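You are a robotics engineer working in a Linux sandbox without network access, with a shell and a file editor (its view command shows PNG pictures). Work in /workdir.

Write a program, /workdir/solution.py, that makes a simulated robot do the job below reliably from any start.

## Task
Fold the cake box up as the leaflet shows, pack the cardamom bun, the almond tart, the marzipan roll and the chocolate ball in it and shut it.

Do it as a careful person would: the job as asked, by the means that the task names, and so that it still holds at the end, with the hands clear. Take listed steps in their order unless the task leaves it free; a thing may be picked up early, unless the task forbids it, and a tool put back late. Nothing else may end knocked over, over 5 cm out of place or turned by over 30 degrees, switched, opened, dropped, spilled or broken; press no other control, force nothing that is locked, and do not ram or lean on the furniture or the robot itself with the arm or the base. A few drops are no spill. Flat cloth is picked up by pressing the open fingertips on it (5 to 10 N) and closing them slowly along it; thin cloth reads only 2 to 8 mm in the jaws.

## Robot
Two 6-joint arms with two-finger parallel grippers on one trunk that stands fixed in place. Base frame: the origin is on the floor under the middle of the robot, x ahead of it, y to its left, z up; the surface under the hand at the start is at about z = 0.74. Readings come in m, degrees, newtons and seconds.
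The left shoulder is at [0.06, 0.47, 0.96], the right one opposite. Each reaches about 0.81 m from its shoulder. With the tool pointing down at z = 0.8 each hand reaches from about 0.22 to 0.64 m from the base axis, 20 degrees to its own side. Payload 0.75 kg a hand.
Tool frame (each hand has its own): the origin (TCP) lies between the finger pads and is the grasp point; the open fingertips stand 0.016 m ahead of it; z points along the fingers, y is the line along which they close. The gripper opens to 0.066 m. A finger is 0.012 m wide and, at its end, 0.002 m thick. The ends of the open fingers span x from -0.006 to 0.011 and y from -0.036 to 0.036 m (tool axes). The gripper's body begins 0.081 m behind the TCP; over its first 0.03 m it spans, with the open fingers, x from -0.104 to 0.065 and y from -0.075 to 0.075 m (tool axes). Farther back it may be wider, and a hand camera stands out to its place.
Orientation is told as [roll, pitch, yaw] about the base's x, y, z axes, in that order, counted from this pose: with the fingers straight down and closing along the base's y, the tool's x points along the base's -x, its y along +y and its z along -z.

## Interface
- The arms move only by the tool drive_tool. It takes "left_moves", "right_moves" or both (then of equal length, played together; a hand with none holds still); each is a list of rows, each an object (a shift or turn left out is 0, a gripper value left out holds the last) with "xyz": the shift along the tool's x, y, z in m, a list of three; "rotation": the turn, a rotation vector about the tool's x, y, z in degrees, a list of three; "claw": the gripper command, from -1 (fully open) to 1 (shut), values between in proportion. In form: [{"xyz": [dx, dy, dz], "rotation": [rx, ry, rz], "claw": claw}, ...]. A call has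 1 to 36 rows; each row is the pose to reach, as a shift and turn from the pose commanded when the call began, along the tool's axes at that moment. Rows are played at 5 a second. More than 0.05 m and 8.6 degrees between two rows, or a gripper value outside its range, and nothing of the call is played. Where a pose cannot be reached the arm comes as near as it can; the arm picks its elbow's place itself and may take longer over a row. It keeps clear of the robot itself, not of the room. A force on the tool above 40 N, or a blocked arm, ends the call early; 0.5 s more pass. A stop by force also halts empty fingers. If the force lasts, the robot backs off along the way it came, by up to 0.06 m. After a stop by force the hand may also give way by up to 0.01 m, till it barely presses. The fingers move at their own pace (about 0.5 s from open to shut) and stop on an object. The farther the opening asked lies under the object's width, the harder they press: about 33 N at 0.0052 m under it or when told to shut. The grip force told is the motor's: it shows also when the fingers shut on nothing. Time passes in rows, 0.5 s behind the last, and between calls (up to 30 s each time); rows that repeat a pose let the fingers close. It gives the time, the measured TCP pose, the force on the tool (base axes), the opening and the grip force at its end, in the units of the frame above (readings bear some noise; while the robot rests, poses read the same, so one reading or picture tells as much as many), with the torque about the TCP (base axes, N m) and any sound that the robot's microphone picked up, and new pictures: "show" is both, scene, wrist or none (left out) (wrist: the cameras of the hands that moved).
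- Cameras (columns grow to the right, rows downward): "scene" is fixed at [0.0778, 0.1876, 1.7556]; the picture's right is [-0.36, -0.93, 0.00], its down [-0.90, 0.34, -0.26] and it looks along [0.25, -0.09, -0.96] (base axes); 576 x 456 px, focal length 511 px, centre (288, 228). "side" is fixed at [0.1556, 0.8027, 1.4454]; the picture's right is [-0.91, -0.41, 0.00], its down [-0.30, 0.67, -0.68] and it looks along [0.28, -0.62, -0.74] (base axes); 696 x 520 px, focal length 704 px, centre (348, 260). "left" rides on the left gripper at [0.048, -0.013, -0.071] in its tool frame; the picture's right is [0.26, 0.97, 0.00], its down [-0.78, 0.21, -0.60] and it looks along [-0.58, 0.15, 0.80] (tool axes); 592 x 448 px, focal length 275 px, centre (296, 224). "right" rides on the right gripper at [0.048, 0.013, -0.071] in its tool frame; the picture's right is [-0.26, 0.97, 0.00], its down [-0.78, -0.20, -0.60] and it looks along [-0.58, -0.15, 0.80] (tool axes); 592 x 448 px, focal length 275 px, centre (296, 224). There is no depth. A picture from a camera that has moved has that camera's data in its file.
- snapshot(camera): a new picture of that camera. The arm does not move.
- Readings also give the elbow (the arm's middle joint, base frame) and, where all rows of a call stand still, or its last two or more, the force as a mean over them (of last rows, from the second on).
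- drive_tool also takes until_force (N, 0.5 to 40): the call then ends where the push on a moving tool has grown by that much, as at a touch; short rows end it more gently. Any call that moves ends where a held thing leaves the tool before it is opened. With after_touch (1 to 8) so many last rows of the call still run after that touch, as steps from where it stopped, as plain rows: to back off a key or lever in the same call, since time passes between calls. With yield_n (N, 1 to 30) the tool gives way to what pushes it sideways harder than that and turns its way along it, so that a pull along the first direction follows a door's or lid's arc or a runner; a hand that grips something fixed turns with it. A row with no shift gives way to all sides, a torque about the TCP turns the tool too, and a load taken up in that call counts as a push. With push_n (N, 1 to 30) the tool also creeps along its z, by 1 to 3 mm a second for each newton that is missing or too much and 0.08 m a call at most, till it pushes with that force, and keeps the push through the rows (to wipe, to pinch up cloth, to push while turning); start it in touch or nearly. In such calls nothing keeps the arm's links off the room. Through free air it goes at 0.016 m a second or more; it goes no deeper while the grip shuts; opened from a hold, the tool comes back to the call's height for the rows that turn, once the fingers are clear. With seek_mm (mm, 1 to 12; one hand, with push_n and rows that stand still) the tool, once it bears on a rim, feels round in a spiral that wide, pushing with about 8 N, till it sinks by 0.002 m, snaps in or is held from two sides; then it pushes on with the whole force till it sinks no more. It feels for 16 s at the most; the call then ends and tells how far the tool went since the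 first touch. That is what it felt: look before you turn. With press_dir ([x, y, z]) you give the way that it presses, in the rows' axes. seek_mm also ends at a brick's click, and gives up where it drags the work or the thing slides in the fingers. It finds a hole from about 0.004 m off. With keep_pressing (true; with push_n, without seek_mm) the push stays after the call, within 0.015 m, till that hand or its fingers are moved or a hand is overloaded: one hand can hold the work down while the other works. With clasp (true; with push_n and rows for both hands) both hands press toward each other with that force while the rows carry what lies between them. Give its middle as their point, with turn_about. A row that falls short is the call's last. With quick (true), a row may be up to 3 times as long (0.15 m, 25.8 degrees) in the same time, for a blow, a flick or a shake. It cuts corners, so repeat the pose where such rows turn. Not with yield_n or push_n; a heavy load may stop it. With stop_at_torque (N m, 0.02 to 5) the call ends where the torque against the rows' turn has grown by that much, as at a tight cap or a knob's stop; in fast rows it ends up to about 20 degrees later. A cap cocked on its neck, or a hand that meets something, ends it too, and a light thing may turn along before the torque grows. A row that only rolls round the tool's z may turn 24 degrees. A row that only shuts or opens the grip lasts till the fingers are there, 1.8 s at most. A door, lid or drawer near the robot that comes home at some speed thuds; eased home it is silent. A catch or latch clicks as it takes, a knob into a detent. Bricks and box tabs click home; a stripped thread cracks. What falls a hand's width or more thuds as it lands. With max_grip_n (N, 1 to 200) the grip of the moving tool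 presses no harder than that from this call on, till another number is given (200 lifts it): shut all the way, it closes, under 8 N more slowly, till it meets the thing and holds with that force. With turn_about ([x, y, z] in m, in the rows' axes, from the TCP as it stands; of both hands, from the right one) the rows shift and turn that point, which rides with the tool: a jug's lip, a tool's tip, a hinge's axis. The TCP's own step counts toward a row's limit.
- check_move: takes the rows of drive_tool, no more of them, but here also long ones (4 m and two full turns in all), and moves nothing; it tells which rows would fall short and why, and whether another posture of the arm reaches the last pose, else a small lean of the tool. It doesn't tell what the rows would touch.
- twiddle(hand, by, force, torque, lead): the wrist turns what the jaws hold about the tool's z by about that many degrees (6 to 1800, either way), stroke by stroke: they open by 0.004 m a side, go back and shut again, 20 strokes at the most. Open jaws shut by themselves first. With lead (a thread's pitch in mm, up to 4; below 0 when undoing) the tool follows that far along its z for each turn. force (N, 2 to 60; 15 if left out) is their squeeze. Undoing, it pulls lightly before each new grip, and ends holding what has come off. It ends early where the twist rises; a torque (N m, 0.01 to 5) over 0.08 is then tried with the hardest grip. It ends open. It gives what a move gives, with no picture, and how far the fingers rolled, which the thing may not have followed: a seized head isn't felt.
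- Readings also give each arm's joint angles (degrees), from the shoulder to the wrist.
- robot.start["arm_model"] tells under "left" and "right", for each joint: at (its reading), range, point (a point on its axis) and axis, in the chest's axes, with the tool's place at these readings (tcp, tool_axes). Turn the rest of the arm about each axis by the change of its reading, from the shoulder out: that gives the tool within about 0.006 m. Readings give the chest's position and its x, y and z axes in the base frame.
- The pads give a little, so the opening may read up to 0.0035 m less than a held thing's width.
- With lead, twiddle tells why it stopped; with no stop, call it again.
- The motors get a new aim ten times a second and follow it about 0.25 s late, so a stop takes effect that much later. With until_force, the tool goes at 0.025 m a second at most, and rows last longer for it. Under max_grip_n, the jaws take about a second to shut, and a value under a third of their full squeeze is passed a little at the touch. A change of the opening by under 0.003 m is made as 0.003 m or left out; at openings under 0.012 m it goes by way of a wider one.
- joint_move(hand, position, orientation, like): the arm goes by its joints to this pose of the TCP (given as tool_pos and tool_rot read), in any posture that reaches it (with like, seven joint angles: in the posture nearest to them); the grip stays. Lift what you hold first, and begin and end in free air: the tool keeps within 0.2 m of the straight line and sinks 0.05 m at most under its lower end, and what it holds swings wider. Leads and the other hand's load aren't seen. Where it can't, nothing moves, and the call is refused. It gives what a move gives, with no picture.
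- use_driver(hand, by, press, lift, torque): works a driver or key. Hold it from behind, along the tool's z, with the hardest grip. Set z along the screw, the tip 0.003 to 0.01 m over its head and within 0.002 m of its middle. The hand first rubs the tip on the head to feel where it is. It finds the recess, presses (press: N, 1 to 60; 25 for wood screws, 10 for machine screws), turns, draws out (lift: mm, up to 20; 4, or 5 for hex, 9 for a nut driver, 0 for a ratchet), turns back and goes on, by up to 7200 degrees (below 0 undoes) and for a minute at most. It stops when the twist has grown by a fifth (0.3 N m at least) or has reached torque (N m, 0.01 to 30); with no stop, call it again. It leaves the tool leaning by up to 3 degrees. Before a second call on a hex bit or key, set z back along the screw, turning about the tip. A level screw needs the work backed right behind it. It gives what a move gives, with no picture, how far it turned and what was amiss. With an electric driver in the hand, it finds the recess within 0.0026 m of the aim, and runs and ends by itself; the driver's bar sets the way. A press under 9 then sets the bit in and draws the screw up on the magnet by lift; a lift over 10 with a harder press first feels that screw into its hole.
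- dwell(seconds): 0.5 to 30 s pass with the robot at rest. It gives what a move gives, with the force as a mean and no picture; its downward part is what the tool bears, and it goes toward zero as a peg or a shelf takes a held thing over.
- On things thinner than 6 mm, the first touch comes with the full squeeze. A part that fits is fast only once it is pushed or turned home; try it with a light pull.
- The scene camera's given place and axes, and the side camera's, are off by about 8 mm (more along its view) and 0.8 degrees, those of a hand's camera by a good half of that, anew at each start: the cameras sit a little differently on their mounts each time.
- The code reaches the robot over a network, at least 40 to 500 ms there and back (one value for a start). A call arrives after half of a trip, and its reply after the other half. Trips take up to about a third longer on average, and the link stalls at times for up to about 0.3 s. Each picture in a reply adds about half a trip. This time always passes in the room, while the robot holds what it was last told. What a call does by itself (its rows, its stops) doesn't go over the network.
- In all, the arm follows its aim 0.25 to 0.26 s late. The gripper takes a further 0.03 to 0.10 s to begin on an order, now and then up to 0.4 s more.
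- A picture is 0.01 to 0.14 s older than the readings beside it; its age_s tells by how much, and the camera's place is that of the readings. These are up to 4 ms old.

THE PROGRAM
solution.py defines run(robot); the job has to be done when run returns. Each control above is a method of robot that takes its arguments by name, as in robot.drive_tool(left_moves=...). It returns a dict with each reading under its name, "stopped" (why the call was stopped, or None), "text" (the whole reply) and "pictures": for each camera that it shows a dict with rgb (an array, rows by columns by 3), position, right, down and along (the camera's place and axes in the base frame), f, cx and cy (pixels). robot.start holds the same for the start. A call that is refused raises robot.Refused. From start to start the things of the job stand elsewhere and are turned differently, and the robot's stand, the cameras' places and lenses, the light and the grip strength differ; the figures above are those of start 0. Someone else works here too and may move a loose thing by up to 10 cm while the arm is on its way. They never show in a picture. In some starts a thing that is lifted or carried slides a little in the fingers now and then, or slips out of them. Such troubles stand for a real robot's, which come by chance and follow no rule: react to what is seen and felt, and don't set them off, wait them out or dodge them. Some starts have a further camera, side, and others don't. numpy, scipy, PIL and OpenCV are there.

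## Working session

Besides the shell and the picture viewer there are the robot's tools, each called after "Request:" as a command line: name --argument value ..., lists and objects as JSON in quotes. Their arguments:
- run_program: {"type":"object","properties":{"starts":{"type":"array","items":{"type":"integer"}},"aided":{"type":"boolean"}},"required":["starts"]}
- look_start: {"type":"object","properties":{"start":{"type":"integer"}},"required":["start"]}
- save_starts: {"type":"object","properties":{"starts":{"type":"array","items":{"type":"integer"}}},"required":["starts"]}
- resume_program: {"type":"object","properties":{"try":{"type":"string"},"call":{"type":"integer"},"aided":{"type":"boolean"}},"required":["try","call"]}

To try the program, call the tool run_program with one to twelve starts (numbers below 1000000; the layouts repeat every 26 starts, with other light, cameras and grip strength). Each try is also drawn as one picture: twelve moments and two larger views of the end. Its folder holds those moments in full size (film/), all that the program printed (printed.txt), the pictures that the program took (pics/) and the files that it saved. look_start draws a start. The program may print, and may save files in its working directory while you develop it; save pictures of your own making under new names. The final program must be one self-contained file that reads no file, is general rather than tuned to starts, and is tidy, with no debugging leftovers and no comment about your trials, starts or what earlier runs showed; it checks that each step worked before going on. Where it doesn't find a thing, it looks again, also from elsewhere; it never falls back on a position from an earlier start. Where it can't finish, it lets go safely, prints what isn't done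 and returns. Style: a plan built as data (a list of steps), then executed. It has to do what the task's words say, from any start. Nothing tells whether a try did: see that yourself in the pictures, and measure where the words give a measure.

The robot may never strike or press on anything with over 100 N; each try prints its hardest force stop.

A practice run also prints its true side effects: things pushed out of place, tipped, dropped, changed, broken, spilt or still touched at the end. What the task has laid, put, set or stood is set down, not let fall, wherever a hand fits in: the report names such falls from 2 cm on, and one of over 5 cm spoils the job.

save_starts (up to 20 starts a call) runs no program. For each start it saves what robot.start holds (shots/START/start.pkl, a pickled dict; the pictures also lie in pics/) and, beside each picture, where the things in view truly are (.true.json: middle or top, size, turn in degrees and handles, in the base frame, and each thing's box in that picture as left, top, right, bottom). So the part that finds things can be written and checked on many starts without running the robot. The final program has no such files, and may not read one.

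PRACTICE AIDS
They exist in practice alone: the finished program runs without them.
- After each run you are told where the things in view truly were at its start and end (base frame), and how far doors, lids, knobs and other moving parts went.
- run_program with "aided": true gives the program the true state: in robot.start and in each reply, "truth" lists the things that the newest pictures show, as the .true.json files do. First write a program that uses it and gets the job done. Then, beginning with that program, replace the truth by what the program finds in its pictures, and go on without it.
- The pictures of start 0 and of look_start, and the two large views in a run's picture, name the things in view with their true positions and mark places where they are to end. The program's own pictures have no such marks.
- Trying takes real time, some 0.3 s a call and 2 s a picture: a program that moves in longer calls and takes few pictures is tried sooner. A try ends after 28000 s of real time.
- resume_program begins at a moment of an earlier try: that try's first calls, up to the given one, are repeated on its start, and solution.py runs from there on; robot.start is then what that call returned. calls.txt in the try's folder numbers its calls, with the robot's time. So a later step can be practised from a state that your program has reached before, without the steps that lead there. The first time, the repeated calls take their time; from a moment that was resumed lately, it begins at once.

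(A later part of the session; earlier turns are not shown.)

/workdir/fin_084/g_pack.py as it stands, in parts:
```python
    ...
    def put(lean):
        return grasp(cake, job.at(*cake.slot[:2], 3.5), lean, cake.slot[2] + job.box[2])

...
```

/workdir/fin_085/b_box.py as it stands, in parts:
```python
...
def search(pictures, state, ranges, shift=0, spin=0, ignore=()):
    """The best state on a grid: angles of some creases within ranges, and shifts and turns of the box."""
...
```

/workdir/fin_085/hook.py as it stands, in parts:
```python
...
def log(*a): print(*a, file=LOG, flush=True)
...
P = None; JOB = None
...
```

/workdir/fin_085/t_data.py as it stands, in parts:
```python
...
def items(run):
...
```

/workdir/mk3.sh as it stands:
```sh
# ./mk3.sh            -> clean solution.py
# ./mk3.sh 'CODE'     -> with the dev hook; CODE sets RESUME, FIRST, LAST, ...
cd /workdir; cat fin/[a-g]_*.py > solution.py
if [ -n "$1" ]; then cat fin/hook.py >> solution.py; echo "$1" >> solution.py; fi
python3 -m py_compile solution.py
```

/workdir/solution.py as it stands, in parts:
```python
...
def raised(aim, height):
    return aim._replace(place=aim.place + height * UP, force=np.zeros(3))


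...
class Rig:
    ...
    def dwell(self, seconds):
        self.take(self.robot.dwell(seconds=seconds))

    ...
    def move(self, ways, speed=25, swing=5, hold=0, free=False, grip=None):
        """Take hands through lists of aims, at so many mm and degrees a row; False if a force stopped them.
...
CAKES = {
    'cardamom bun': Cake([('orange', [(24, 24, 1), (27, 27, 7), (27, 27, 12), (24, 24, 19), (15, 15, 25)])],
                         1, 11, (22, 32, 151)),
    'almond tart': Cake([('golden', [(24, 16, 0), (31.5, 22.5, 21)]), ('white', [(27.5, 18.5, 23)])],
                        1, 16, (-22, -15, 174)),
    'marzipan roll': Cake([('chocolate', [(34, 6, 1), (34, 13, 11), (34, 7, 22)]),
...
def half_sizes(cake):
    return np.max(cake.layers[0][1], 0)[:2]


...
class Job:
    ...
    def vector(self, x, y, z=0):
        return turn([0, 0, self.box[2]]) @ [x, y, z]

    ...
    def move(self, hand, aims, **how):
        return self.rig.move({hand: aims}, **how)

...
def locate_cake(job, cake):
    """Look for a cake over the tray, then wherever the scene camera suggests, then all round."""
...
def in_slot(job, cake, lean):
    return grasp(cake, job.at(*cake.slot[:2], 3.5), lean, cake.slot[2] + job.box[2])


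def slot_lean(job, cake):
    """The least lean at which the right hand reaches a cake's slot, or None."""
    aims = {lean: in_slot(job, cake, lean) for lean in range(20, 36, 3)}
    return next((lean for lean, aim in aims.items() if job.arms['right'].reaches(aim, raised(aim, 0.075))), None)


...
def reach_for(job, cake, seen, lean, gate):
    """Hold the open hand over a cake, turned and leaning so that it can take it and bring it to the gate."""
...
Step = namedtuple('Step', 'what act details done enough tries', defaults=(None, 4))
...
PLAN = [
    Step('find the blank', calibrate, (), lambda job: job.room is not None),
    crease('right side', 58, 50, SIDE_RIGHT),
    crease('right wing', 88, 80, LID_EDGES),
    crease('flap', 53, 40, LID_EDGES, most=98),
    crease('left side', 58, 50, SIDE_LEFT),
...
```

```bash
cd /workdir; for s in 182 185 190 195; do echo == $s; awk '/=== STEP 17/,/=== STEP 18/' runs/084_start$s/log.txt | grep -v "FIT\|travel" | cut -c1-170; done
```

```text
== 182
=== STEP 17 pack the cardamom bun 2255 t2054
CAKE 2260 bun scene 220 match 0.65 485 -104 0 err 3.0 -2.0 -161.0 local 166 -199 17 tilt 0
CAKE 2260 tart scene 220 match 0.70 436 -218 100.0 err 4.0 -3.0 -78.0 local 127 -316 17 tilt 0
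CAKE 2260 roll scene 220 match 0.62 518 -194 115.0 err 4.0 -5.0 -67.0 local 206 -282 16 tilt 2
CAKE 2260 ball scene 220 match 0.71 406 -128 0 err 4.0 -3.0 -162.0 local 88 -230 19 tilt 0
CAKE 2263 bun right 170 match 0.78 487 -104 0 err 4.5 -2.0 -161.0 local 166 -199 17 tilt 0
CAKE 2268 bun right 24 match 0.80 486 -104 0 err 3.5 -2.0 -161.0 local 166 -199 17 tilt 0
  2271 pack<run r 2074.5 [170.0 -194.9 32.1] e -2.1 3.7 0.1 / 0.2 -0.1 0.3 ff 0 0 0 F 3 3 4 b 0 w 65.8 0.0
  2273 pack<run r 2076.1 [168.3 -195.7 8.6] e -3.8 2.9 -1.4 / -0.0 0.4 0.4 ff 0 0 0 F -6 -6 4 b -3 w 65.8 0.0
  2275 bring<pack r 2079.2 [170.1 -195.8 9.0] e -2.0 2.8 -1.0 / 0.1 -0.0 0.2 ff 0 0 0 F -3 -3 2 b -4 w 46.7 0.7
  2277 bring<pack r 2081.1 [170.0 -195.6 52.4] e -2.0 3.0 -0.6 / 0.1 0.0 0.0 ff 0 0 0 F 1 1 -7 b -2 w 42.9 4.1
  2279 bring<pack r 2083.4 [23.0 -131.4 53.0] e -0.1 1.5 0.5 / 0.1 -0.5 0.3 ff 0 0 0 F 7 14 -5 b 1 w 42.9 4.2
  2281 bring<pack r 2086.2 [22.9 32.1 79.6] e -0.3 -2.0 -1.9 / -0.5 -0.4 -1.0 ff 0 0 0 F -10 -29 0 b -7 w 42.9 4.4
  2283 set_down<pack r 2088.1 [22.5 35.2 24.7] e -0.7 1.1 0.2 / -0.2 -0.5 -0.1 ff 0 0 0 F -1 -2 4 b -1 w 42.9 4.2
  2285 set_down<pack r 2089.5 [22.6 37.6 15.2] e -0.6 3.5 5.7 / 0.6 -0.7 0.0 ff 0 0 0 F 0 1 4 b 0 w 42.9 3.8
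  2287 set_down<pack r 2091.7 [21.9 36.7 12.3] e -1.3 2.5 2.8 / 0.6 -0.6 0.1 ff 0 0 0 F 4 13 -1 b 1 w 63.8 0.1
  2289 set_down<pack r 2094.2 [17.3 25.6 108.5] e -1.6 -0.8 -4.0 / -0.4 -0.2 0.1 ff 0 0 0 F -1 -4 -8 b -7 w 63.8 0.1
CAKE 2290 bun right 45 match 0.65 360 144 0 err 5.1 -2.2 -134.0 local 14 35 16 tilt 0
=== end None 2290 t2094 332 114 -6 d 5.3 -2.0 -0.0 fw90 iw179 bw40 l5 f56 rs90 rfe90(-8) rbe95 rw93(-3) ls90 lfe90(-4) lbe91 lw91 
=== STEP 18 pack the almond tart 2290 t2094
== 185
=== STEP 17 pack the cardamom bun 1982 t1793
CAKE 1987 bun scene 220 match 0.60 398 -229 0 err -1.0 -3.0 -41.0 local 89 -339 17 tilt 0
CAKE 1987 tart scene 220 match 0.71 521 -215 45.0 err 0.0 -4.0 43.0 local 209 -313 17 tilt 0
CAKE 1987 roll scene 220 match 0.60 458 -157 55.0 err 1.0 -3.0 54.0 local 141 -262 16 tilt 2
CAKE 1987 ball scene 220 match 0.64 459 -286 0 err -0.0 -3.0 -41.0 local 154 -390 19 tilt 0
CAKE 1990 bun right 170 match 0.73 398 -229 0 err -0.5 -3.0 -41.0 local 89 -339 17 tilt 0
CAKE 1993 bun right 24 match 0.78 397 -227 0 err -1.5 -1.0 -41.0 local 89 -339 17 tilt 0
  1996 pack<run r 1814.2 [91.4 -343.8 31.3] e 0.4 -0.6 -0.7 / 0.0 -0.0 -0.0 ff 0 0 0 F 1 2 5 b -1 w 66.0 0.0
  1998 pack<run r 1815.9 [90.7 -344.9 9.0] e -0.3 -1.7 -1.0 / -0.3 0.1 -0.1 ff 0 0 0 F -5 -6 4 b -4 w 66.0 0.0
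  2000 bring<pack r 1818.6 [90.7 -344.0 8.4] e -0.4 -0.7 -1.6 / -0.0 0.1 0.0 ff 0 0 0 F -2 -2 4 b -3 w 48.0 2.3
  2002 bring<pack r 1820.1 [89.5 -344.9 52.9] e -1.5 -1.7 -0.1 / -0.4 0.3 -0.0 ff 0 0 0 F -1 -1 -8 b -4 w 48.0 1.8
  2004 bring<pack r 1826.0 [23.9 -135.2 50.5] e 0.6 -2.6 -2.0 / -0.7 0.1 0.1 ff 0 0 0 F -5 -11 3 b -2 w 48.0 2.4
  2006 bring<pack r 1828.9 [21.2 32.8 75.3] e -2.2 -1.7 -6.2 / -1.3 0.3 -0.2 ff 0 0 0 F -10 -30 0 b -7 w 48.0 2.2
  2008 set_down<pack r 1830.8 [20.7 34.7 19.9] e -2.7 0.3 -4.6 / -0.2 -0.1 0.4 ff 0 0 0 F 1 6 4 b 2 w 48.0 2.2
  2010 set_down<pack r 1832.3 [21.6 35.8 8.1] e -1.8 1.3 -1.4 / -0.2 -0.1 0.4 ff 0 0 0 F -9 -24 4 b -5 w 48.0 1.8
  2012 set_down<pack r 1834.0 [21.8 35.9 8.2] e -1.5 1.5 -1.3 / -0.1 -0.1 0.4 ff 0 0 0 F -8 -20 4 b -3 w 64.1 0.0
  2014 set_down<pack r 1836.5 [17.1 24.7 102.8] e -1.5 -1.2 -9.2 / -1.0 0.2 0.4 ff 0 0 0 F 1 6 -6 b -4 w 64.1 0.1
CAKE 2015 bun right 45 match 0.68 362 149 0 err 3.9 -3.0 61.0 local 16 34 16 tilt 0
=== end None 2015 t1836 334 119 -4 d 4.9 -0.1 -0.7 fw90 iw179 bw40(-4) l5(+6) f55 rs90 rfe90 rbe95 rw90(-4) ls90 lfe90 lbe93 lw90 
=== STEP 18 pack the almond tart 2015 t1836
== 190
=== STEP 17 pack the cardamom bun 2364 t2066
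TEXT 2366 ['head pan, tilt: [-4.3, 60.7]']
TEXT 2368 ['head pan, tilt: [-4.3, 60.7]']
CAKE 2369 bun scene 220 match 0.38 334 -179 0 err -0.0 5.0 -96.0 local 19 -301 17 tilt 0
CAKE 2369 tart scene 220 match 0.30 292 -277 160.0 err -125.0 -1.0 -12.0 local 109 -385 17 tilt 0
CAKE 2369 roll scene 220 match 0.37 436 -187 0.0 err 9.0 3.0 -1.0 local 112 -298 16 tilt 2
CAKE 2369 ball scene 220 match 0.30 337 -191 0 err 14.0 76.0 -96.0 local 15 -384 19 tilt 0
TEXT 2371 ['head pan, tilt: [-4.3, 60.7]']
CAKE 2372 bun right 170 match 0.73 335 -184 0 err 1.5 0.0 -96.0 local 19 -301 17 tilt 0
TEXT 2374 ['head pan, tilt: [-4.3, 60.7]']
CAKE 2375 bun right 24 match 0.77 335 -183 0 err 1.5 1.0 -96.0 local 19 -301 17 tilt 0
TEXT 2378 ['head pan, tilt: [-4.3, 60.7]']
  2378 pack<run r 2087.1 [22.6 -302.3 30.6] e -0.3 -1.1 -1.4 / -0.2 -0.2 0.1 ff 0 0 0 F -0 2 5 b -0 w 65.9 0.1
TEXT 2380 ['head pan, tilt: [-4.3, 60.7]']
  2380 pack<run r 2088.7 [22.4 -301.7 9.8] e -0.6 -0.5 -0.2 / -0.1 -0.1 0.3 ff 0 0 0 F -3 -5 5 b -1 w 65.9 0.1
TEXT 2382 ['head pan, tilt: [-4.3, 60.7]']
  2382 bring<pack r 2092.1 [22.5 -300.5 8.6] e -0.5 0.7 -1.4 / 0.2 0.1 -0.0 ff 0 0 0 F -2 -4 4 b -1 w 43.5 1.2
TEXT 2384 ['head pan, tilt: [-4.3, 60.7]']
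  2384 bring<pack r 2094.0 [21.1 -300.5 54.0] e -1.9 0.7 1.0 / -0.2 0.5 -0.1 ff 0 0 0 F 0 -3 -7 b -1 w 45.8 3.3
TEXT 2386 ['head pan, tilt: [-4.3, 60.7]']
  2386 bring<pack r 2099.9 [23.8 -133.0 51.7] e 0.4 -0.4 -0.8 / -0.2 0.2 -0.1 ff 0 0 0 F -5 -11 4 b -2 w 45.8 3.0
TEXT 2388 ['head pan, tilt: [-4.3, 60.7]']
  2388 bring<pack r 2102.7 [21.4 32.7 75.6] e -1.9 -1.7 -5.9 / -0.9 0.5 0.4 ff 0 0 0 F -9 -27 2 b -6 w 45.8 3.8
TEXT 2390 ['head pan, tilt: [-4.3, 60.7]']
  2390 set_down<pack r 2104.6 [22.6 32.1 18.2] e -0.8 -2.3 -6.3 / -0.6 -0.1 0.0 ff 0 0 0 F -4 -14 5 b -3 w 45.8 3.4
TEXT 2392 ['head pan, tilt: [-4.3, 60.7]']
  2392 set_down<pack r 2106.0 [22.7 36.6 10.6] e -0.7 2.1 1.1 / 0.4 -0.2 0.2 ff 0 0 0 F -4 -12 4 b -1 w 45.8 2.9
TEXT 2394 ['head pan, tilt: [-4.3, 60.7]']
  2394 set_down<pack r 2107.7 [23.0 38.0 10.8] e -0.4 3.5 1.3 / 0.8 -0.3 0.3 ff 0 0 0 F 2 6 3 b 3 w 64.0 0.0
TEXT 2396 ['head pan, tilt: [-4.3, 60.7]']
  2396 set_down<pack r 2110.1 [14.8 26.0 106.1] e -3.8 0.1 -5.9 / -0.4 0.3 0.5 ff 0 0 0 F 1 -1 -7 b -6 w 64.0 0.0
CAKE 2397 bun right 45 match 0.67 366 150 0 err 2.0 0.0 -10.0 local 20 35 16 tilt 0
=== end None 2397 t2110 339 115 -5 d 2.3 1.7 0.3 fw90 iw179 bw40 l4 f59 rs90 rfe90 rbe95 rw92 ls90 lfe90 lbe94 lw94 
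=== STEP 18 pack the almond tart 2397 t2110
== 195
=== STEP 17 pack the cardamom bun 1535 t1748
CAKE 1540 bun scene 220 match 0.50 378 -104 0 err 1.0 5.0 -102.0 local 60 -220 17 tilt 0
CAKE 1540 tart scene 220 match 0.61 447 -209 165.0 err -3.0 0.0 -18.0 local 143 -312 17 tilt 0
CAKE 1540 roll scene 220 match 0.59 462 -128 175.0 err -7.0 -3.0 -7.0 local 153 -227 16 tilt 2
CAKE 1540 ball scene 220 match 0.61 351 -195 0 err -6.0 -5.0 -102.0 local 48 -302 19 tilt 0
CAKE 1543 bun right 170 match 0.75 372 -114 0 err -4.5 -4.5 -102.0 local 60 -220 17 tilt 0
CAKE 1546 bun right 24 match 0.79 372 -114 0 err -4.5 -4.5 -102.0 local 60 -220 17 tilt 0
  1549 pack<run r 1772.8 [59.6 -226.2 30.8] e 0.6 -1.1 -1.2 / -0.2 0.1 -0.1 ff 0 0 0 F 2 4 5 b 2 w 65.9 0.2
  1551 pack<run r 1774.9 [59.3 -228.2 7.7] e 0.3 -3.0 -2.3 / -0.6 0.0 -0.2 ff 0 0 0 F -4 -11 6 b -4 w 65.9 0.1
  1553 bring<pack r 1778.5 [59.9 -225.5 8.1] e 0.9 -0.4 -1.9 / 0.0 -0.1 -0.0 ff 0 0 0 F -3 -5 3 b -3 w 46.2 2.7
  1555 bring<pack r 1780.3 [58.8 -228.2 50.9] e -0.2 -3.1 -2.1 / -0.7 0.2 -0.3 ff 0 0 0 F 0 -4 -8 b -3 w 46.2 3.0
  1557 bring<pack r 1785.5 [25.4 -133.0 55.1] e 2.1 -0.4 2.6 / -0.0 -0.3 -0.2 ff 0 0 0 F 4 5 4 b 7 w 46.2 3.1
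  1559 bring<pack r 1788.8 [24.0 33.3 77.2] e 0.6 -1.1 -4.3 / -0.7 0.3 -0.4 ff 0 0 0 F -10 -30 1 b -7 w 46.2 3.4
  1561 set_down<pack r 1791.1 [24.8 33.6 22.6] e 1.5 -0.8 -1.9 / -0.2 -0.4 0.2 ff 0 0 0 F 3 6 4 b 2 w 46.2 3.1
  1563 set_down<pack r 1792.9 [24.3 35.0 10.5] e 0.9 0.6 1.0 / 0.1 -0.2 0.3 ff 0 0 0 F -6 -15 4 b -2 w 46.2 2.4
  1565 set_down<pack r 1795.0 [24.2 36.1 10.7] e 0.9 1.7 1.2 / 0.5 -0.3 0.3 ff 0 0 0 F 2 4 3 b 2 w 64.2 0.1
  1567 set_down<pack r 1797.9 [16.9 23.9 103.8] e -1.8 -2.1 -8.2 / -0.8 0.2 -0.1 ff 0 0 0 F -1 -5 -6 b -6 w 64.2 0.1
CAKE 1568 bun right 45 match 0.72 363 144 0 err -2.6 -5.7 -27.0 local 24 37 16 tilt 0
=== end None 1568 t1798 341 120 -5 d -2.6 -4.2 -0.5 fw90 iw179 bw41 l5(+3) f60 rs90 rfe90 rbe95 rw95 ls90 lfe90 lbe93 lw93 
=== STEP 18 pack the almond tart 1568 t1798
```

```bash
cd /workdir; python3 - <<'E'
import glob,re
for f in sorted(glob.glob('/workdir/runs/07[6-9]*/log.txt')+glob.glob('/workdir/runs/08*/log.txt')):
    cur=None; out={}
    for l in open(f):
        m=re.match(r'=== STEP \d+ pack the \w+ (\w+)',l)
        if m: cur=m[1]
        elif l.startswith('=== STEP'): cur=None
        m=re.search(r'(bring|set_down)<.* w (\S+) (\S+)',l)
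        if cur and m and (m[1]=='bring'): out.setdefault(cur,[]).append((float(m[2]),float(m[3])))
    if out: print(f.split('/')[-2][:3],f.split('/')[-2][9:],' | '.join(k+' '+' '.join('%.0f/%.1f'%x for x in (v[:2]+v[-1:])) for k,v in out.items()))
E
```

```text
083 157 bun 45/0.0 48/1.8 48/1.2 | tart 35/1.4 35/3.5 35/3.5 | roll 22/2.3 22/2.0 22/2.6 | ball 30/1.8 30/1.5 30/1.7
083 158 bun 44/7.7 44/3.8 44/4.1 | tart 37/1.9 37/2.1 37/1.8 | roll 22/2.7 22/2.1 22/2.3 | ball 31/2.0 31/0.9 31/1.4
083 160 bun 45/3.8 45/4.6 45/4.0 | tart 38/2.1 38/1.9 38/2.3 | roll 21/3.6 21/3.7 21/3.2 | ball 29/3.4 29/4.6 29/4.1
083 161 bun 48/2.0 48/1.8 48/2.0 | tart 36/2.5 36/2.4 36/3.2 | roll 23/2.2 22/2.0 22/2.3 | ball 30/2.4 30/2.0 30/2.4
083 163 bun 47/1.8 47/2.3 47/1.9 | tart 36/3.1 36/2.5 36/2.8 | roll 22/2.0 22/2.6 22/2.4 | ball 30/2.0 30/1.9 30/1.8
083 167 bun 45/0.8 44/3.8 45/3.8 | tart 34/3.2 35/3.6 35/3.0 | roll 22/1.8 22/2.5 22/1.9 | ball 30/2.1 30/2.4 30/2.3
083 171 bun 44/8.8 44/3.8 47/0.8
083 175 bun 47/2.5 47/2.1 47/2.2 | tart 37/1.8 37/1.4 37/1.5 | roll 22/2.3 22/2.4 22/2.8 | ball 26/10.6 26/4.4 26/4.2
083 179 bun 47/2.8 46/1.7 46/2.4 | tart 39/1.3 38/1.5 38/0.9 | roll 21/3.4 21/3.3 21/2.5 | ball 31/1.2 31/1.1 31/1.4
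083 181 bun 48/1.1 48/2.0 48/2.0 | tart 38/1.6 38/2.1 38/2.2 | roll 22/2.3 22/2.9 22/2.2 | ball 30/2.4 30/2.9 30/2.8
084 182 bun 47/0.7 43/4.1 43/4.4 | tart 35/3.4 35/3.3 35/3.6 | roll 22/2.0 22/2.1 22/2.1 | ball 27/2.5 28/4.1 28/4.7
084 185 bun 48/2.3 48/1.8 48/2.2 | tart 34/2.6 35/4.1 35/4.0 | roll 22/4.1 22/2.4 22/2.4 | ball 29/4.4 29/4.0 29/4.1
084 190 bun 44/1.2 46/3.3 46/3.8 | tart 36/2.9 36/3.0 36/2.7 | roll 22/2.7 22/2.1 22/2.8 | ball 29/3.7 29/3.6 29/4.1
084 191 bun 47/2.0 47/1.4 47/1.8
084 194 bun 48/2.0 48/1.7 48/1.9 | tart 36/2.0 36/2.2 36/2.1 | roll 21/3.4 21/2.8 21/2.7 | ball 30/3.1 29/2.1 29/2.0
084 195 bun 46/2.7 46/3.0 46/3.4 | tart 37/2.3 37/2.8 37/3.0 | roll 22/3.7 21/3.5 21/3.6 | ball 31/1.7 31/2.1 30/1.8
084 196 bun 44/0.9 44/3.8 44/3.8 | tart 36/2.8 36/2.5 36/2.5 | roll 22/2.1 22/1.6 22/2.2 | ball 30/1.3 30/2.0 30/1.5
084 200 bun 46/2.1 46/2.5 46/2.8 | tart 34/0.5 34/4.0 34/3.7 | roll 22/2.9 22/1.2 22/1.8 | ball 29/2.9 30/1.9 30/2.0
084 203 bun 49/0.8 49/1.4 49/1.0 | tart 37/2.8 37/2.0 37/2.0 | roll 22/2.2 22/2.2 22/2.6 | ball 29/3.3 29/3.6 29/3.4
084 206 bun 48/2.8 48/2.0 48/2.6 | tart 35/2.2 36/4.1 36/3.9 | roll 21/4.8 21/4.5 21/4.6 | ball 29/4.7 29/4.1 29/4.4
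```

```bash
cd /workdir; ls runs | grep "^07[6-9]\|^08[0-2]" | tr '\n' ' '; echo; for d in runs/07[6-9]* runs/08[0-2]*; do n=$(grep -c "pack the" $d/log.txt 2>/dev/null); [ "${n:-0}" -gt 0 ] && { echo "== $d: $(grep -h 'grip=3' $d/solution.py | cut -c1-120)"; awk '/=== STEP .* pack the/{p=1; print $4,$5,$6,$7} /=== STEP .* shut/{p=0} p&&/ w [0-9.]+ [0-9.]+$/{printf "%s/%s ", $(NF-1),$NF} p&&/FAILED|STOP|TEXT.*(held|slip|thud)/{print substr($0,1,140)}' $d/log.txt | cut -c1-260 | head -14; echo; }; done 2>&1 | head -120
```

```text
076_start48 077_start48 078_start48 079_start48 080_start48 081_start48 082_start130 082_start133 082_start136 082_start138 082_start139 082_start142 082_start143 082_start144 082_start148 082_start150 082_start151 082_start154 
== runs/076_start48:     job.move('right', [take._replace(claw=0)], hold=9, grip=3)
pack the cardamom bun
65.9/0.1 40.0/0.1 --- FAILED 2238 Moved the box has been moved glance<carry<place<pack<run
65.9/0.1 40.0/0.1 40.0/0.1 2.2/26.8 2.2/19.8 40.0/0.0 65.9/0.1 65.9/0.1 65.9/0.0 65.9/0.1 65.9/0.0 65.9/0.0 44.8/3.8 44.8/3.5 44.8/3.9 44.8/3.9 44.8/3.5 53.8/0.0 53.8/0.1 pack the almond tart
65.6/0.0 65.6/0.0 65.6/0.0 65.6/0.0 37.8/2.1 37.1/1.9 37.1/2.4 --- FAILED 2311 Moved the box has been moved glance<pack<run<run<<module>
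37.1/2.4 37.1/2.0 37.1/2.2 46.1/0.1 46.1/0.1 65.9/0.1 65.9/0.1 65.9/0.0 65.9/0.0 65.9/0.0 65.9/0.1 65.9/0.0 35.5/3.6 35.5/3.5 35.5/3.5 --- FAILED 2349 Moved the box has been moved glance<pack<run<run<<module>
35.5/3.5 35.5/3.7 35.5/3.0 44.5/0.0 44.5/0.7 TEXT 2361 ['heard: thud']
65.6/0.0 65.9/0.1 65.9/0.0 65.6/0.0 65.6/0.0 65.6/0.1 65.6/0.5 45.4/3.1 30.4/0.1 0.0/13.0 --- FAILED 2385 Failed it slipped from the fingers pack<run<run<<module><_run_code
14.1/0.0 65.9/0.1 65.9/0.2 65.9/0.1 65.9/0.0 65.9/0.1 65.9/0.1 65.9/0.2 39.4/7.2 32.6/10.9 33.3/5.1 --- FAILED 2415 Moved the box has been moved glance<pack<run<run<<module>
33.3/5.2 33.3/5.7 33.3/4.9 42.2/0.6 42.2/0.2 TEXT 2427 ['heard: thud']
65.9/0.1 65.9/0.0 65.9/0.0 65.9/0.0 65.9/0.2 65.9/0.0 65.9/0.1 38.7/2.2 33.6/4.7 33.3/4.5 --- FAILED 2453 Moved the box has been moved glance<pack<run<run<<module>
33.3/4.4 33.3/4.4 33.6/4.5 42.9/0.8 42.6/0.2 TEXT 2465 ['heard: thud']
65.6/0.1 65.9/0.0 65.9/0.0 65.6/0.1 65.6/0.2 65.6/0.0 65.6/0.1 39.0/1.3 35.5/2.3 35.5/2.5 --- FAILED 2491 Moved the box has been moved glance<pack<run<run<<module>
35.5/2.3 35.5/2.7 35.5/2.3 44.5/0.0 44.5/0.1 65.6/0.1 65.9/0.0 65.9/0.1 65.6/0.0 65.6/0.1 65.6/0.1 65.6/0.0 38.7/1.4 35.5/2.9 35.5/2.7 --- FAILED 2529 Moved the box has been moved glance<pack<run<run<<module>
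35.5/2.3 35.5/2.9 35.5/3.1 44.5/0.1 44.5/0.0 65.9/0.0 65.9/0.0 65.9/0.0 

== runs/077_start48:     job.move('right', [take._replace(claw=0)], hold=9, grip=3)
pack the cardamom bun
65.9/0.0 65.9/0.1 65.9/0.1 65.9/0.2 65.9/0.0 65.9/0.1 42.9/9.3 43.5/4.3 43.5/5.0 43.5/4.2 43.5/4.5 64.6/0.0 64.6/0.0 pack the almond tart
64.6/0.1 54.4/0.1 54.4/0.1 54.4/0.1 33.3/8.9 34.2/4.7 34.2/4.4 --- FAILED 2216 Moved the box has been moved glance<pack<run<run<<module>
34.2/4.6 34.2/4.6 34.2/5.4 55.0/0.1 55.0/0.1 65.9/0.1 65.9/0.1 65.9/0.0 65.9/0.1 65.9/0.1 65.9/0.1 65.9/0.0 --- FAILED 2249 Failed the box does not look as it should look<survey<run<run<<module>
65.9/0.0 55.0/0.1 55.0/0.0 55.0/0.1 33.0/4.3 33.6/4.8 33.6/4.6 --- FAILED 2269 Moved the box has been moved glance<pack<run<run<<module>
33.6/5.1 33.6/4.7 33.6/5.2 54.7/0.1 54.7/0.0 65.6/0.1 65.9/0.2 65.9/0.1 65.9/0.0 65.9/0.1 65.9/0.0 65.9/0.1 --- FAILED 2302 Failed the box does not look as it should look<survey<run<run<<module>
65.6/0.2 54.7/0.0 54.7/0.0 54.7/0.0 36.8/2.2 36.8/2.1 36.8/1.6 --- FAILED 2322 Moved the box has been moved glance<pack<run<run<<module>
36.8/2.6 36.8/1.6 36.8/2.5 54.7/0.1 54.7/0.1 65.9/0.1 65.9/0.1 65.9/0.1 65.9/0.1 65.9/0.1 65.9/0.2 65.9/0.0 --- FAILED 2355 Failed the box does not look as it should look<survey<run<run<<module>
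65.9/0.0 54.7/0.1 54.7/0.0 55.0/0.6 34.2/2.9 34.2/4.7 34.2/4.5 --- FAILED 2375 Moved the box has been moved glance<pack<run<run<<module>
34.2/4.7 34.2/4.3 34.2/4.5 55.0/0.0 55.0/0.1 65.9/0.1 65.9/0.1 65.9/0.1 65.9/0.2 65.9/0.0 65.9/0.0 65.9/0.1 --- FAILED 2408 Failed the box does not look as it should look<survey<run<run<<module>
65.9/0.1 55.0/0.0 55.0/0.2 55.4/0.7 43.5/2.1 38.7/2.4 38.7/2.5 --- FAILED 2428 Moved the box has been moved glance<pack<run<run<<module>
38.7/2.8 38.7/1.8 34.9/9.5 54.4/0.1 54.4/0.0 65.6/0.1 65.9/0.0 65.9/0.1 65.9/0.1 65.9/0.0 65.9/0.0 65.9/0.0 --- FAILED 2461 Failed the box does not look as it should look<survey<run<run<<module>
65.6/0.0 54.4/0.1 54.4/0.1 54.7/0.4 37.4/2.8 37.1/2.7 37.1/2.6 --- FAILED 2481 Moved the box has been moved glance<pack<run<run<<module>
37.1/2.7 37.1/2.4 37.1/3.3 55.4/0.3 55.4/0.1 65.9/0.0 65.9/0.2 65.9/0.1 65.9/0.1 65.9/0.0 65.9/0.1 65.9/0.1 --- FAILED 2514 Failed the box does not look as it should look<survey<run<run<<module>

== runs/079_start48:     job.move('right', [take._replace(claw=width - 12)], hold=9, grip=3)
pack the cardamom bun
65.9/0.0 65.9/0.0 65.9/0.1 65.9/0.0 65.9/0.2 65.9/0.1 43.5/9.2 STOP 1964 stopped in row 2 (right hand): the held thing left the tool; the comma
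41.9/0.0 41.9/0.0 --- FAILED 1968 Failed it slipped from the fingers pack<run<run<<module><_run_code
65.9/0.1 65.9/0.1 65.9/0.1 65.9/0.1 65.9/0.0 65.9/0.1 65.9/0.1 STOP 1990 stopped in row 10 (right hand): the held thing left the tool; the comm
STOP 1992 stopped in row 1 (right hand): the held thing left the tool; the comma
42.2/1.4 41.6/0.1 41.6/0.1 --- FAILED 1998 Failed it slipped from the fingers pack<run<run<<module><_run_code
65.6/0.0 65.9/0.0 pack the almond tart
65.9/0.0 65.6/0.2 54.7/0.0 54.7/0.0 54.7/0.1 34.2/1.8 34.9/3.8 34.9/3.3 34.9/2.7 34.9/3.3 54.7/0.1 54.7/0.1 pack the marzipan roll
65.9/0.0 39.7/0.1 39.7/0.0 39.7/0.0 22.1/1.9 21.8/2.4 21.8/2.8 21.8/2.4 21.8/2.1 40.0/0.0 40.0/0.1 pack the chocolate ball
65.9/0.1 44.8/0.2 44.8/0.1 44.8/0.0 30.7/1.9 30.7/1.8 30.7/1.8 30.7/1.7 30.7/1.0 44.8/0.1 44.8/0.0 

== runs/082_start136:     job.move('right', [take._replace(claw=0)], hold=9, grip=3)
pack the cardamom bun
65.7/0.0 66.0/0.0 66.0/0.0 66.0/0.1 66.0/0.1 66.0/0.1 44.5/8.3 43.2/4.4 43.1/4.5 43.1/4.4 43.1/4.7 64.1/0.1 64.1/0.1 pack the almond tart
64.1/0.1 55.1/0.0 55.1/0.1 55.1/0.0 35.0/1.4 35.9/3.5 35.9/3.5 --- FAILED 2243 Moved the box has been moved glance<pack<run<run<<module>
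35.9/4.0 35.9/3.6 35.9/3.6 54.9/0.0 54.9/0.1 65.9/0.1 65.7/0.1 65.7/0.1 65.9/0.1 54.9/0.1 54.9/0.0 54.9/0.1 39.2/1.1 39.2/1.4 39.0/1.1 --- FAILED 2281 Moved the box has been moved glance<pack<run<run<<module>
39.0/1.5 39.0/1.4 39.2/1.2 55.2/0.1 55.2/0.1 66.0/0.0 65.7/0.1 65.7/0.0 66.0/0.0 55.0/0.0 55.0/0.1 55.0/0.0 34.2/8.5 34.9/4.5 34.9/4.3 --- FAILED 2319 Moved the box has been moved glance<pack<run<run<<module>
34.9/4.7 34.9/4.4 34.9/4.3 54.9/0.0 54.9/0.1 65.9/0.1 65.7/0.0 65.7/0.0 65.9/0.0 54.9/0.0 54.9/0.1 54.9/0.0 34.3/0.9 34.8/4.1 34.8/4.6 --- FAILED 2357 Moved the box has been moved glance<pack<run<run<<module>
34.8/4.8 34.8/4.2 34.8/4.0 54.8/0.1 54.8/0.0 65.8/0.0 65.7/0.0 65.7/0.0 65.8/0.0 54.8/0.2 54.8/0.2 54.8/0.0 34.0/8.3 34.9/4.8 34.9/4.1 --- FAILED 2395 Moved the box has been moved glance<pack<run<run<<module>
34.9/4.0 34.9/4.6 34.9/4.4 54.9/0.0 54.9/0.1 65.9/0.1 65.7/0.1 65.7/0.1 65.9/0.0 54.9/0.1 54.9/0.1 54.9/0.0 34.7/7.5 35.2/4.1 35.2/4.0 --- FAILED 2433 Moved the box has been moved glance<pack<run<run<<module>
35.2/4.2 35.2/3.8 35.2/3.7 55.2/0.0 55.2/0.0 66.0/0.1 65.7/0.0 65.7/0.0 66.0/0.0 55.0/0.0 55.0/0.1 55.0/0.2 36.9/2.8 36.7/2.7 36.7/2.5 --- FAILED 2471 Moved the box has been moved glance<pack<run<run<<module>
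36.7/2.9 36.7/2.9 36.7/2.7 54.7/0.1 54.7/0.0 65.7/0.1 65.7/0.0 65.7/0.0 

== runs/082_start138:     job.move('right', [take._replace(claw=0)], hold=9, grip=3)
pack the cardamom bun
65.5/0.1 65.5/0.0 65.5/0.0 65.5/0.0 65.5/0.1 65.5/0.0 47.3/7.6 46.2/3.3 46.2/2.9 46.2/2.9 46.2/3.1 64.4/0.0 64.4/0.0 pack the almond tart
64.4/0.1 55.2/0.1 55.2/0.0 55.2/0.0 37.0/3.0 37.0/2.9 37.0/2.7 37.0/2.4 37.0/2.7 54.9/0.1 54.9/0.1 pack the marzipan roll
66.1/0.0 40.0/0.0 --- FAILED 1598 Failed it has been moved pack<run<run<<module><_run_code
54.0/0.1 66.1/0.0 65.5/0.0 65.5/0.1 66.1/0.1 40.0/0.1 40.0/0.1 40.0/0.1 22.4/2.2 22.4/2.7 22.4/1.8 22.4/2.0 22.4/2.5 40.3/0.1 40.3/0.0 pack the chocolate ball
66.1/0.0 45.1/0.1 45.1/0.1 45.1/0.1 29.4/3.2 29.4/3.2 29.4/3.7 --- FAILED 1658 Moved the box has been moved glance<pack<run<run<<module>
29.4/3.2 29.4/2.9 29.4/2.7 44.5/0.0 44.5/0.1 65.5/0.0 65.5/0.1 65.5/0.1 65.5/0.0 44.5/0.0 44.5/0.2 44.5/0.0 31.1/1.9 31.1/1.3 31.1/1.8 31.1/1.5 31.1/0.8 45.1/0.1 45.1/0.0 

== runs/082_start142:     job.move('right', [take._replace(claw=0)], hold=9, grip=3)
pack the cardamom bun
66.1/0.1 65.8/0.0 65.8/0.0 65.8/0.0 65.8/0.1 65.8/0.1 43.0/8.3 43.4/4.7 43.4/4.6 43.4/4.8 43.4/4.9 64.4/0.0 64.4/0.1 pack the almond tart
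64.4/0.1 55.3/0.0 55.3/0.1 55.3/0.0 34.3/9.8 35.3/5.2 35.3/4.6 35.3/4.5 35.3/4.0 55.3/0.1 55.3/0.1 pack the marzipan roll
66.1/0.0 39.9/0.1 39.9/0.1 39.9/0.1 22.0/2.5 22.0/1.7 22.0/2.4 --- FAILED 1542 Moved the box has been moved glance<pack<run<run<<module>
22.0/2.2 22.0/1.5 22.0/2.2 40.3/0.1 40.3/0.0 66.1/0.0 66.1/0.1 66.1/0.1 66.1/0.1 39.9/0.1 39.9/0.1 39.9/0.0 22.0/1.9 22.0/2.4 22.0/2.0 --- FAILED 1580 Moved the box has been moved glance<pack<run<run<<module>
22.0/2.1 22.0/1.8 22.0/1.6 40.3/0.1 40.3/0.0 66.1/0.0 66.1/0.1 66.1/0.0 66.1/0.0 39.9/0.0 39.9/0.1 39.9/0.0 22.0/3.2 22.0/2.1 22.0/2.5 --- FAILED 1618 Moved the box has been moved glance<pack<run<run<<module>
22.0/2.3 22.0/2.5 22.0/2.2 40.3/0.0 40.3/0.0 66.1/0.2 66.1/0.1 66.1/0.1 66.1/0.0 39.9/0.1 39.9/0.0 40.3/1.2 24.5/2.7 STOP 1652 stopped in row 5 (right hand): the held thing left the tool; the comma
0.0/16.8 0.0/16.6 --- FAILED 1656 Failed it slipped from the fingers pack<run<run<<module><_run_code
14.0/0.2 65.8/0.0 66.1/0.1 66.1/0.0 65.8/0.0 39.9/0.1 39.9/0.0 39.9/0.0 25.9/2.5 8.8/0.0 0.0/25.8 --- FAILED 1684 Failed it slipped from the fingers pack<run<run<<module><_run_code
14.0/0.1 66.1/0.2 66.1/0.0 66.1/0.0 66.1/0.0 39.9/0.1 39.9/0.1 39.9/0.0 25.2/2.2 7.0/0.0 0.0/0.3 --- FAILED 1712 Failed it slipped from the fingers pack<run<run<<module><_run_code
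66.1/0.0 66.1/0.1 66.1/0.1 66.1/0.1 39.9/0.0 39.9/0.2 39.9/0.1 20.6/10.7 0.0/8.9 0.0/8.6 --- FAILED 1738 Failed it slipped from the fingers pack<run<run<<module><_run_code
14.0/0.2 65.8/0.0 66.1/0.0 66.1/0.1 

== runs/082_start143:     job.move('right', [take._replace(claw=0)], hold=9, grip=3)
pack the cardamom bun
65.8/0.0 65.5/0.1 65.5/0.1 65.5/0.0 65.5/0.1 65.5/0.0 45.1/11.4 45.4/4.1 45.4/4.1 --- FAILED 1421 Moved the box has been moved glance<pack<run<run<<module>
45.4/3.6 45.4/4.0 45.4/4.3 64.4/0.1 64.4/0.0 64.4/0.0 65.8/0.0 65.8/0.0 64.4/0.0 64.4/0.1 64.4/0.2 64.4/0.0 47.9/1.8 47.9/1.8 47.9/1.5 --- FAILED 1457 Moved the box has been moved glance<pack<run<run<<module>
47.9/1.7 47.9/1.6 47.9/2.6 64.1/0.0 64.1/0.1 64.1/0.0 65.8/0.0 65.8/0.0 64.1/0.0 64.1/0.0 64.1/0.1 64.1/0.1 46.2/2.9 46.5/3.2 STOP 1491 stopped in row 8 (right hand): the held thing left the tool; the comma
0.0/21.7 --- FAILED 1493 Failed it slipped from the fingers pack<run<run<<module><_run_code
14.0/0.1 65.5/0.0 65.8/0.0 65.8/0.1 65.5/0.1 65.5/0.1 65.5/0.1 65.5/0.1 44.2/8.4 44.5/3.1 44.2/3.3 --- FAILED 1523 Moved the box has been moved glance<pack<run<run<<module>
44.5/3.9 44.5/2.8 44.2/3.3 64.4/0.1 64.4/0.0 64.4/0.3 65.8/0.0 65.8/0.0 64.4/0.1 64.4/0.0 64.4/0.0 64.4/0.1 45.9/2.7 45.9/2.5 45.9/2.6 --- FAILED 1561 Moved the box has been moved glance<pack<run<run<<module>
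45.9/2.7 45.9/2.3 45.9/2.7 63.8/0.0 63.8/0.1 63.8/0.1 65.8/0.2 65.8/0.1 63.8/0.0 63.8/0.1 63.8/0.0 63.8/0.0 43.7/2.1 44.2/3.0 44.2/2.4 --- FAILED 1599 Moved the box has been moved glance<pack<run<run<<module>
44.2/2.8 44.2/3.4 44.2/2.9 64.4/0.1 64.4/0.0 64.4/0.1 65.8/0.1 65.8/0.0 64.4/0.1 64.4/0.2 64.4/0.0 64.4/0.1 45.6/1.2 45.6/2.9 45.6/2.8 --- FAILED 1637 Moved the box has been moved glance<pack<run<run<<module>
STOP 1639 stopped in row 13 (right hand): the held thing left the tool; the comm
0.0/0.1 0.0/0.1 0.0/0.1 63.6/0.0 63.8/0.1 63.8/0.1 65.8/0.1 65.8/0.1 
```

```bash
cd /workdir; awk '/=== STEP .* pack the cardamom/,/=== STEP .* pack the almond/' runs/079_start48/log.txt | grep -v "FIT\|travel" | cut -c1-175; grep -n -A12 "^def grasp" runs/079_start48/solution.py | head -16; for r in 083_start158 083_start171 083_start175; do ls runs/$r | grep -v ck | tr '\n' ' '; cat runs/$r/printed.txt | cut -c1-150; done
```

```text
=== STEP 17 pack the cardamom bun 1943 t1747
CAKE 1948 bun scene 220 match 0.57 368 -140 0 err -1.0 1.0 -163.0 local 54 -250 17 tilt 0
CAKE 1948 tart scene 220 match 0.52 316 -253 100.0 err 0.0 0.0 -79.0 local 10 -366 17 tilt 0
CAKE 1948 roll scene 220 match 0.64 400 -231 110.0 err 1.0 -2.0 -68.0 local 91 -335 16 tilt 2
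CAKE 1948 ball scene 220 match 0.73 289 -162 0 err 1.0 0.0 -163.0 local -25 -278 19 tilt 0
CAKE 1951 bun right 170 match 0.77 368 -142 0 err -1.0 -0.5 -163.0 local 54 -250 17 tilt 0
CAKE 1956 bun right 24 match 0.82 369 -142 0 err 0.0 -0.5 -163.0 local 54 -250 17 tilt 0
  1958 pack<run r 1770.2 [52.2 -248.8 32.9] e -2.2 1.1 -1.1 / 0.0 -0.0 0.5 ff 0 0 0 F 1 3 4 b -1 w 65.9 0.2
  1960 pack<run r 1771.9 [51.9 -250.5 8.6] e -2.6 -0.5 -3.4 / -0.4 0.3 0.4 ff 0 0 0 F -3 -4 5 b -1 w 65.9 0.1
  1962 pack<run r 1775.7 [54.0 -249.2 9.7] e -0.5 0.7 -2.3 / -0.0 0.1 0.1 ff 0 0 0 F -2 -4 3 b -1 w 43.5 9.2
STOP 1964 stopped in row 2 (right hand): the held thing left the tool; the comma
  1966 pack<run r 1778.9 [56.1 -249.9 84.7] e 1.6 0.0 2.7 / -0.5 0.1 -0.0 ff 0 0 0 F 2 2 -7 b 0 w 41.9 0.0
  1968 pack<run r 1783.6 [20.5 30.4 76.8] e -2.2 -2.9 -7.7 / -1.2 0.0 -0.1 ff 0 0 0 F -10 -28 0 b -7 w 41.9 0.0
--- FAILED 1968 Failed it slipped from the fingers pack<run<run<<module><_run_code
--- survey<run 1974 t1795 336 113 -5 d -0.1 -1.2 0.3 fw90 iw179 bw40 l3 f56 rs90 rfe90 rbe95 rw88(-3) ls90 lfe90 lbe95 lw89 
CAKE 1979 bun right 170 match 0.67 368 -143 0 err -1.0 -1.5 -161.0 local 54 -249 17 tilt 0
CAKE 1984 bun right 24 match 0.71 369 -142 0 err 0.0 -0.5 -161.0 local 54 -249 17 tilt 0
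  1986 pack<run r 1817.3 [52.8 -247.1 32.8] e -1.6 2.5 -1.2 / -0.1 0.1 0.8 ff 0 0 0 F 1 3 5 b -0 w 65.9 0.1
  1988 pack<run r 1819.1 [53.1 -250.1 10.2] e -1.3 -0.5 -1.8 / -0.4 0.1 -0.0 ff 0 0 0 F -2 -3 6 b -3 w 65.9 0.1
STOP 1990 stopped in row 10 (right hand): the held thing left the tool; the comm
STOP 1992 stopped in row 1 (right hand): the held thing left the tool; the comma
  1994 pack<run r 1824.4 [53.6 -247.0 11.1] e -0.9 2.6 -0.9 / 0.5 -0.1 0.2 ff 0 0 0 F 2 2 1 b -4 w 42.2 1.4
  1996 pack<run r 1826.2 [53.9 -247.6 85.6] e -0.5 2.0 3.6 / 0.5 -0.3 0.1 ff 0 0 0 F -0 -2 -8 b -2 w 41.6 0.1
  1998 pack<run r 1831.1 [22.2 33.0 83.2] e -0.5 -0.2 -1.3 / -0.4 -0.3 -0.5 ff 0 0 0 F -9 -28 -0 b -7 w 41.6 0.1
--- FAILED 1998 Failed it slipped from the fingers pack<run<run<<module><_run_code
--- survey<run 2004 t1842 336 113 -5 d -0.1 -0.9 0.2 fw90 iw179 bw40 l3 f56 rs90 rfe90 rbe95(+3) rw88(-3) ls90 lfe90 lbe95 lw89 
=== end None 2004 t1842 336 113 -5 d -0.1 -0.9 0.2 fw90 iw179 bw40 l3 f56 rs90 rfe90 rbe95(+3) rw88(-3) ls90 lfe90 lbe95 lw89 
=== STEP 18 pack the almond tart 2004 t1842
1736:def grasp(cake, foot, lean, spin):
1737-    """The Aim at which the pads lie on both sides of a cake's widest part."""
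1738-    ahead = (cake.girth - 8) * np.tan(np.radians(lean))
1739-    return Aim(foot + np.r_[ahead * polar(spin - 90), 8] / 1000, leaning(spin - 90, lean, spin))
1740-
1741-
1742-def pack(job, name, spot):
1743-    """Take a cake gently from the tray and set it down in its slot."""
1744-    cake, arm = CAKES[name], job.arms['right']
1745-    place(job, spot)
1746-    job.park('left')
1747-    seen = locate_cake(job, cake)
1748-    if in_box(job, seen.place):
calls.txt film film.png log.txt pics printed.txt solution.py Could not shut the lid: the box has been moved.
Not done: shut the lid
calls.txt film film.png log.txt pics printed.txt solution.py Could not pack the cardamom bun: it slipped from the fingers.
Not done: pack the cardamom bun; pack the almond tart; pack the marzipan roll; pack the chocolate ball; shut the lid
calls.txt film film.png log.txt pics printed.txt solution.py The box is folded, packed and shut.
```

```bash
cd /workdir; cat > dev/x7a.py <<'E'
def over_cake(job, name):
    cake = CAKES[name]; seen = locate_cake(job, cake); keep = job.box.copy(); job.box[:3] = (335, 110, -5)
    lean = slot_lean(job, cake) or 36; put = in_slot(job, cake, lean)
    gate = put._replace(place=put.place + job.vector(0, -135 - cake.slot[1], 43) / 1000); job.box[:] = keep
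    take = reach_for(job, cake, seen, lean, gate)
    job.move('right', [raised(take, 0.022)], speed=12, hold=1, free=True)
    job.move('right', [take], speed=7, hold=1, free=True)
    return take
def rd(job): a = job.arms['right']; return '%.1f/%.1f' % (a.width, a.squeeze)
def jaws(job, take, claw, hold=1, grip=None, dwells=0):
    t = P.t; job.move('right', [take._replace(claw=claw)], hold=hold, grip=grip); out = ['a%.0f' % claw, '(%.1fs)' % (P.t - t), rd(job)]
    for _ in range(dwells): job.rig.dwell(0.5); out.append(rd(job))
    return ' '.join(out)
def leave(job, take):
    job.move('right', [take], hold=3); job.move('right', [raised(take, 0.1)], speed=15, hold=1, grip=200)
E
cat > dev/x7.py <<'E'
def experiment(job):
    for name, steps in zip(CAKES, ((0, 3, 6, 9), (0, 3, 6, 9), (0, 3), (0, 3, 6))):
        take = over_cake(job, name); w = 2 * half_sizes(CAKES[name])[1]
        log('X', name, 'A', ' | '.join(jaws(job, take, w - d - .1 * d, grip=200, dwells=1) for d in steps + steps[-2::-1]))
        jaws(job, take, take.claw, 2)
        log('X', name, 'B', ' | '.join(jaws(job, take, w - d - .1 * d, grip=3, dwells=3) for d in steps[1:] + (steps[-1] + 3,)))
        job.move('right', [raised(take, 0.012)._replace(claw=None)], speed=12); a = rd(job); job.rig.dwell(3); log('X', name, 'lifted', a, rd(job))
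        job.move('right', [take._replace(claw=None)], speed=5, hold=1); jaws(job, take, take.claw, 3)
        log('X', name, 'C', jaws(job, take, 0, 0, 3, 8))
        jaws(job, take, take.claw, 3)
        log('X', name, 'A', ' | '.join(jaws(job, take, w - d - .1 * d, grip=200, dwells=1) for d in steps))
        leave(job, take)
    job.packed.add('x')
PLAN[1:] = [Step('x', experiment, (), lambda job: 'x' in job.packed, tries=1)]
E
./mk3.sh "$(cat dev/x7a.py dev/x7.py)"
```

```text
(no output)
```

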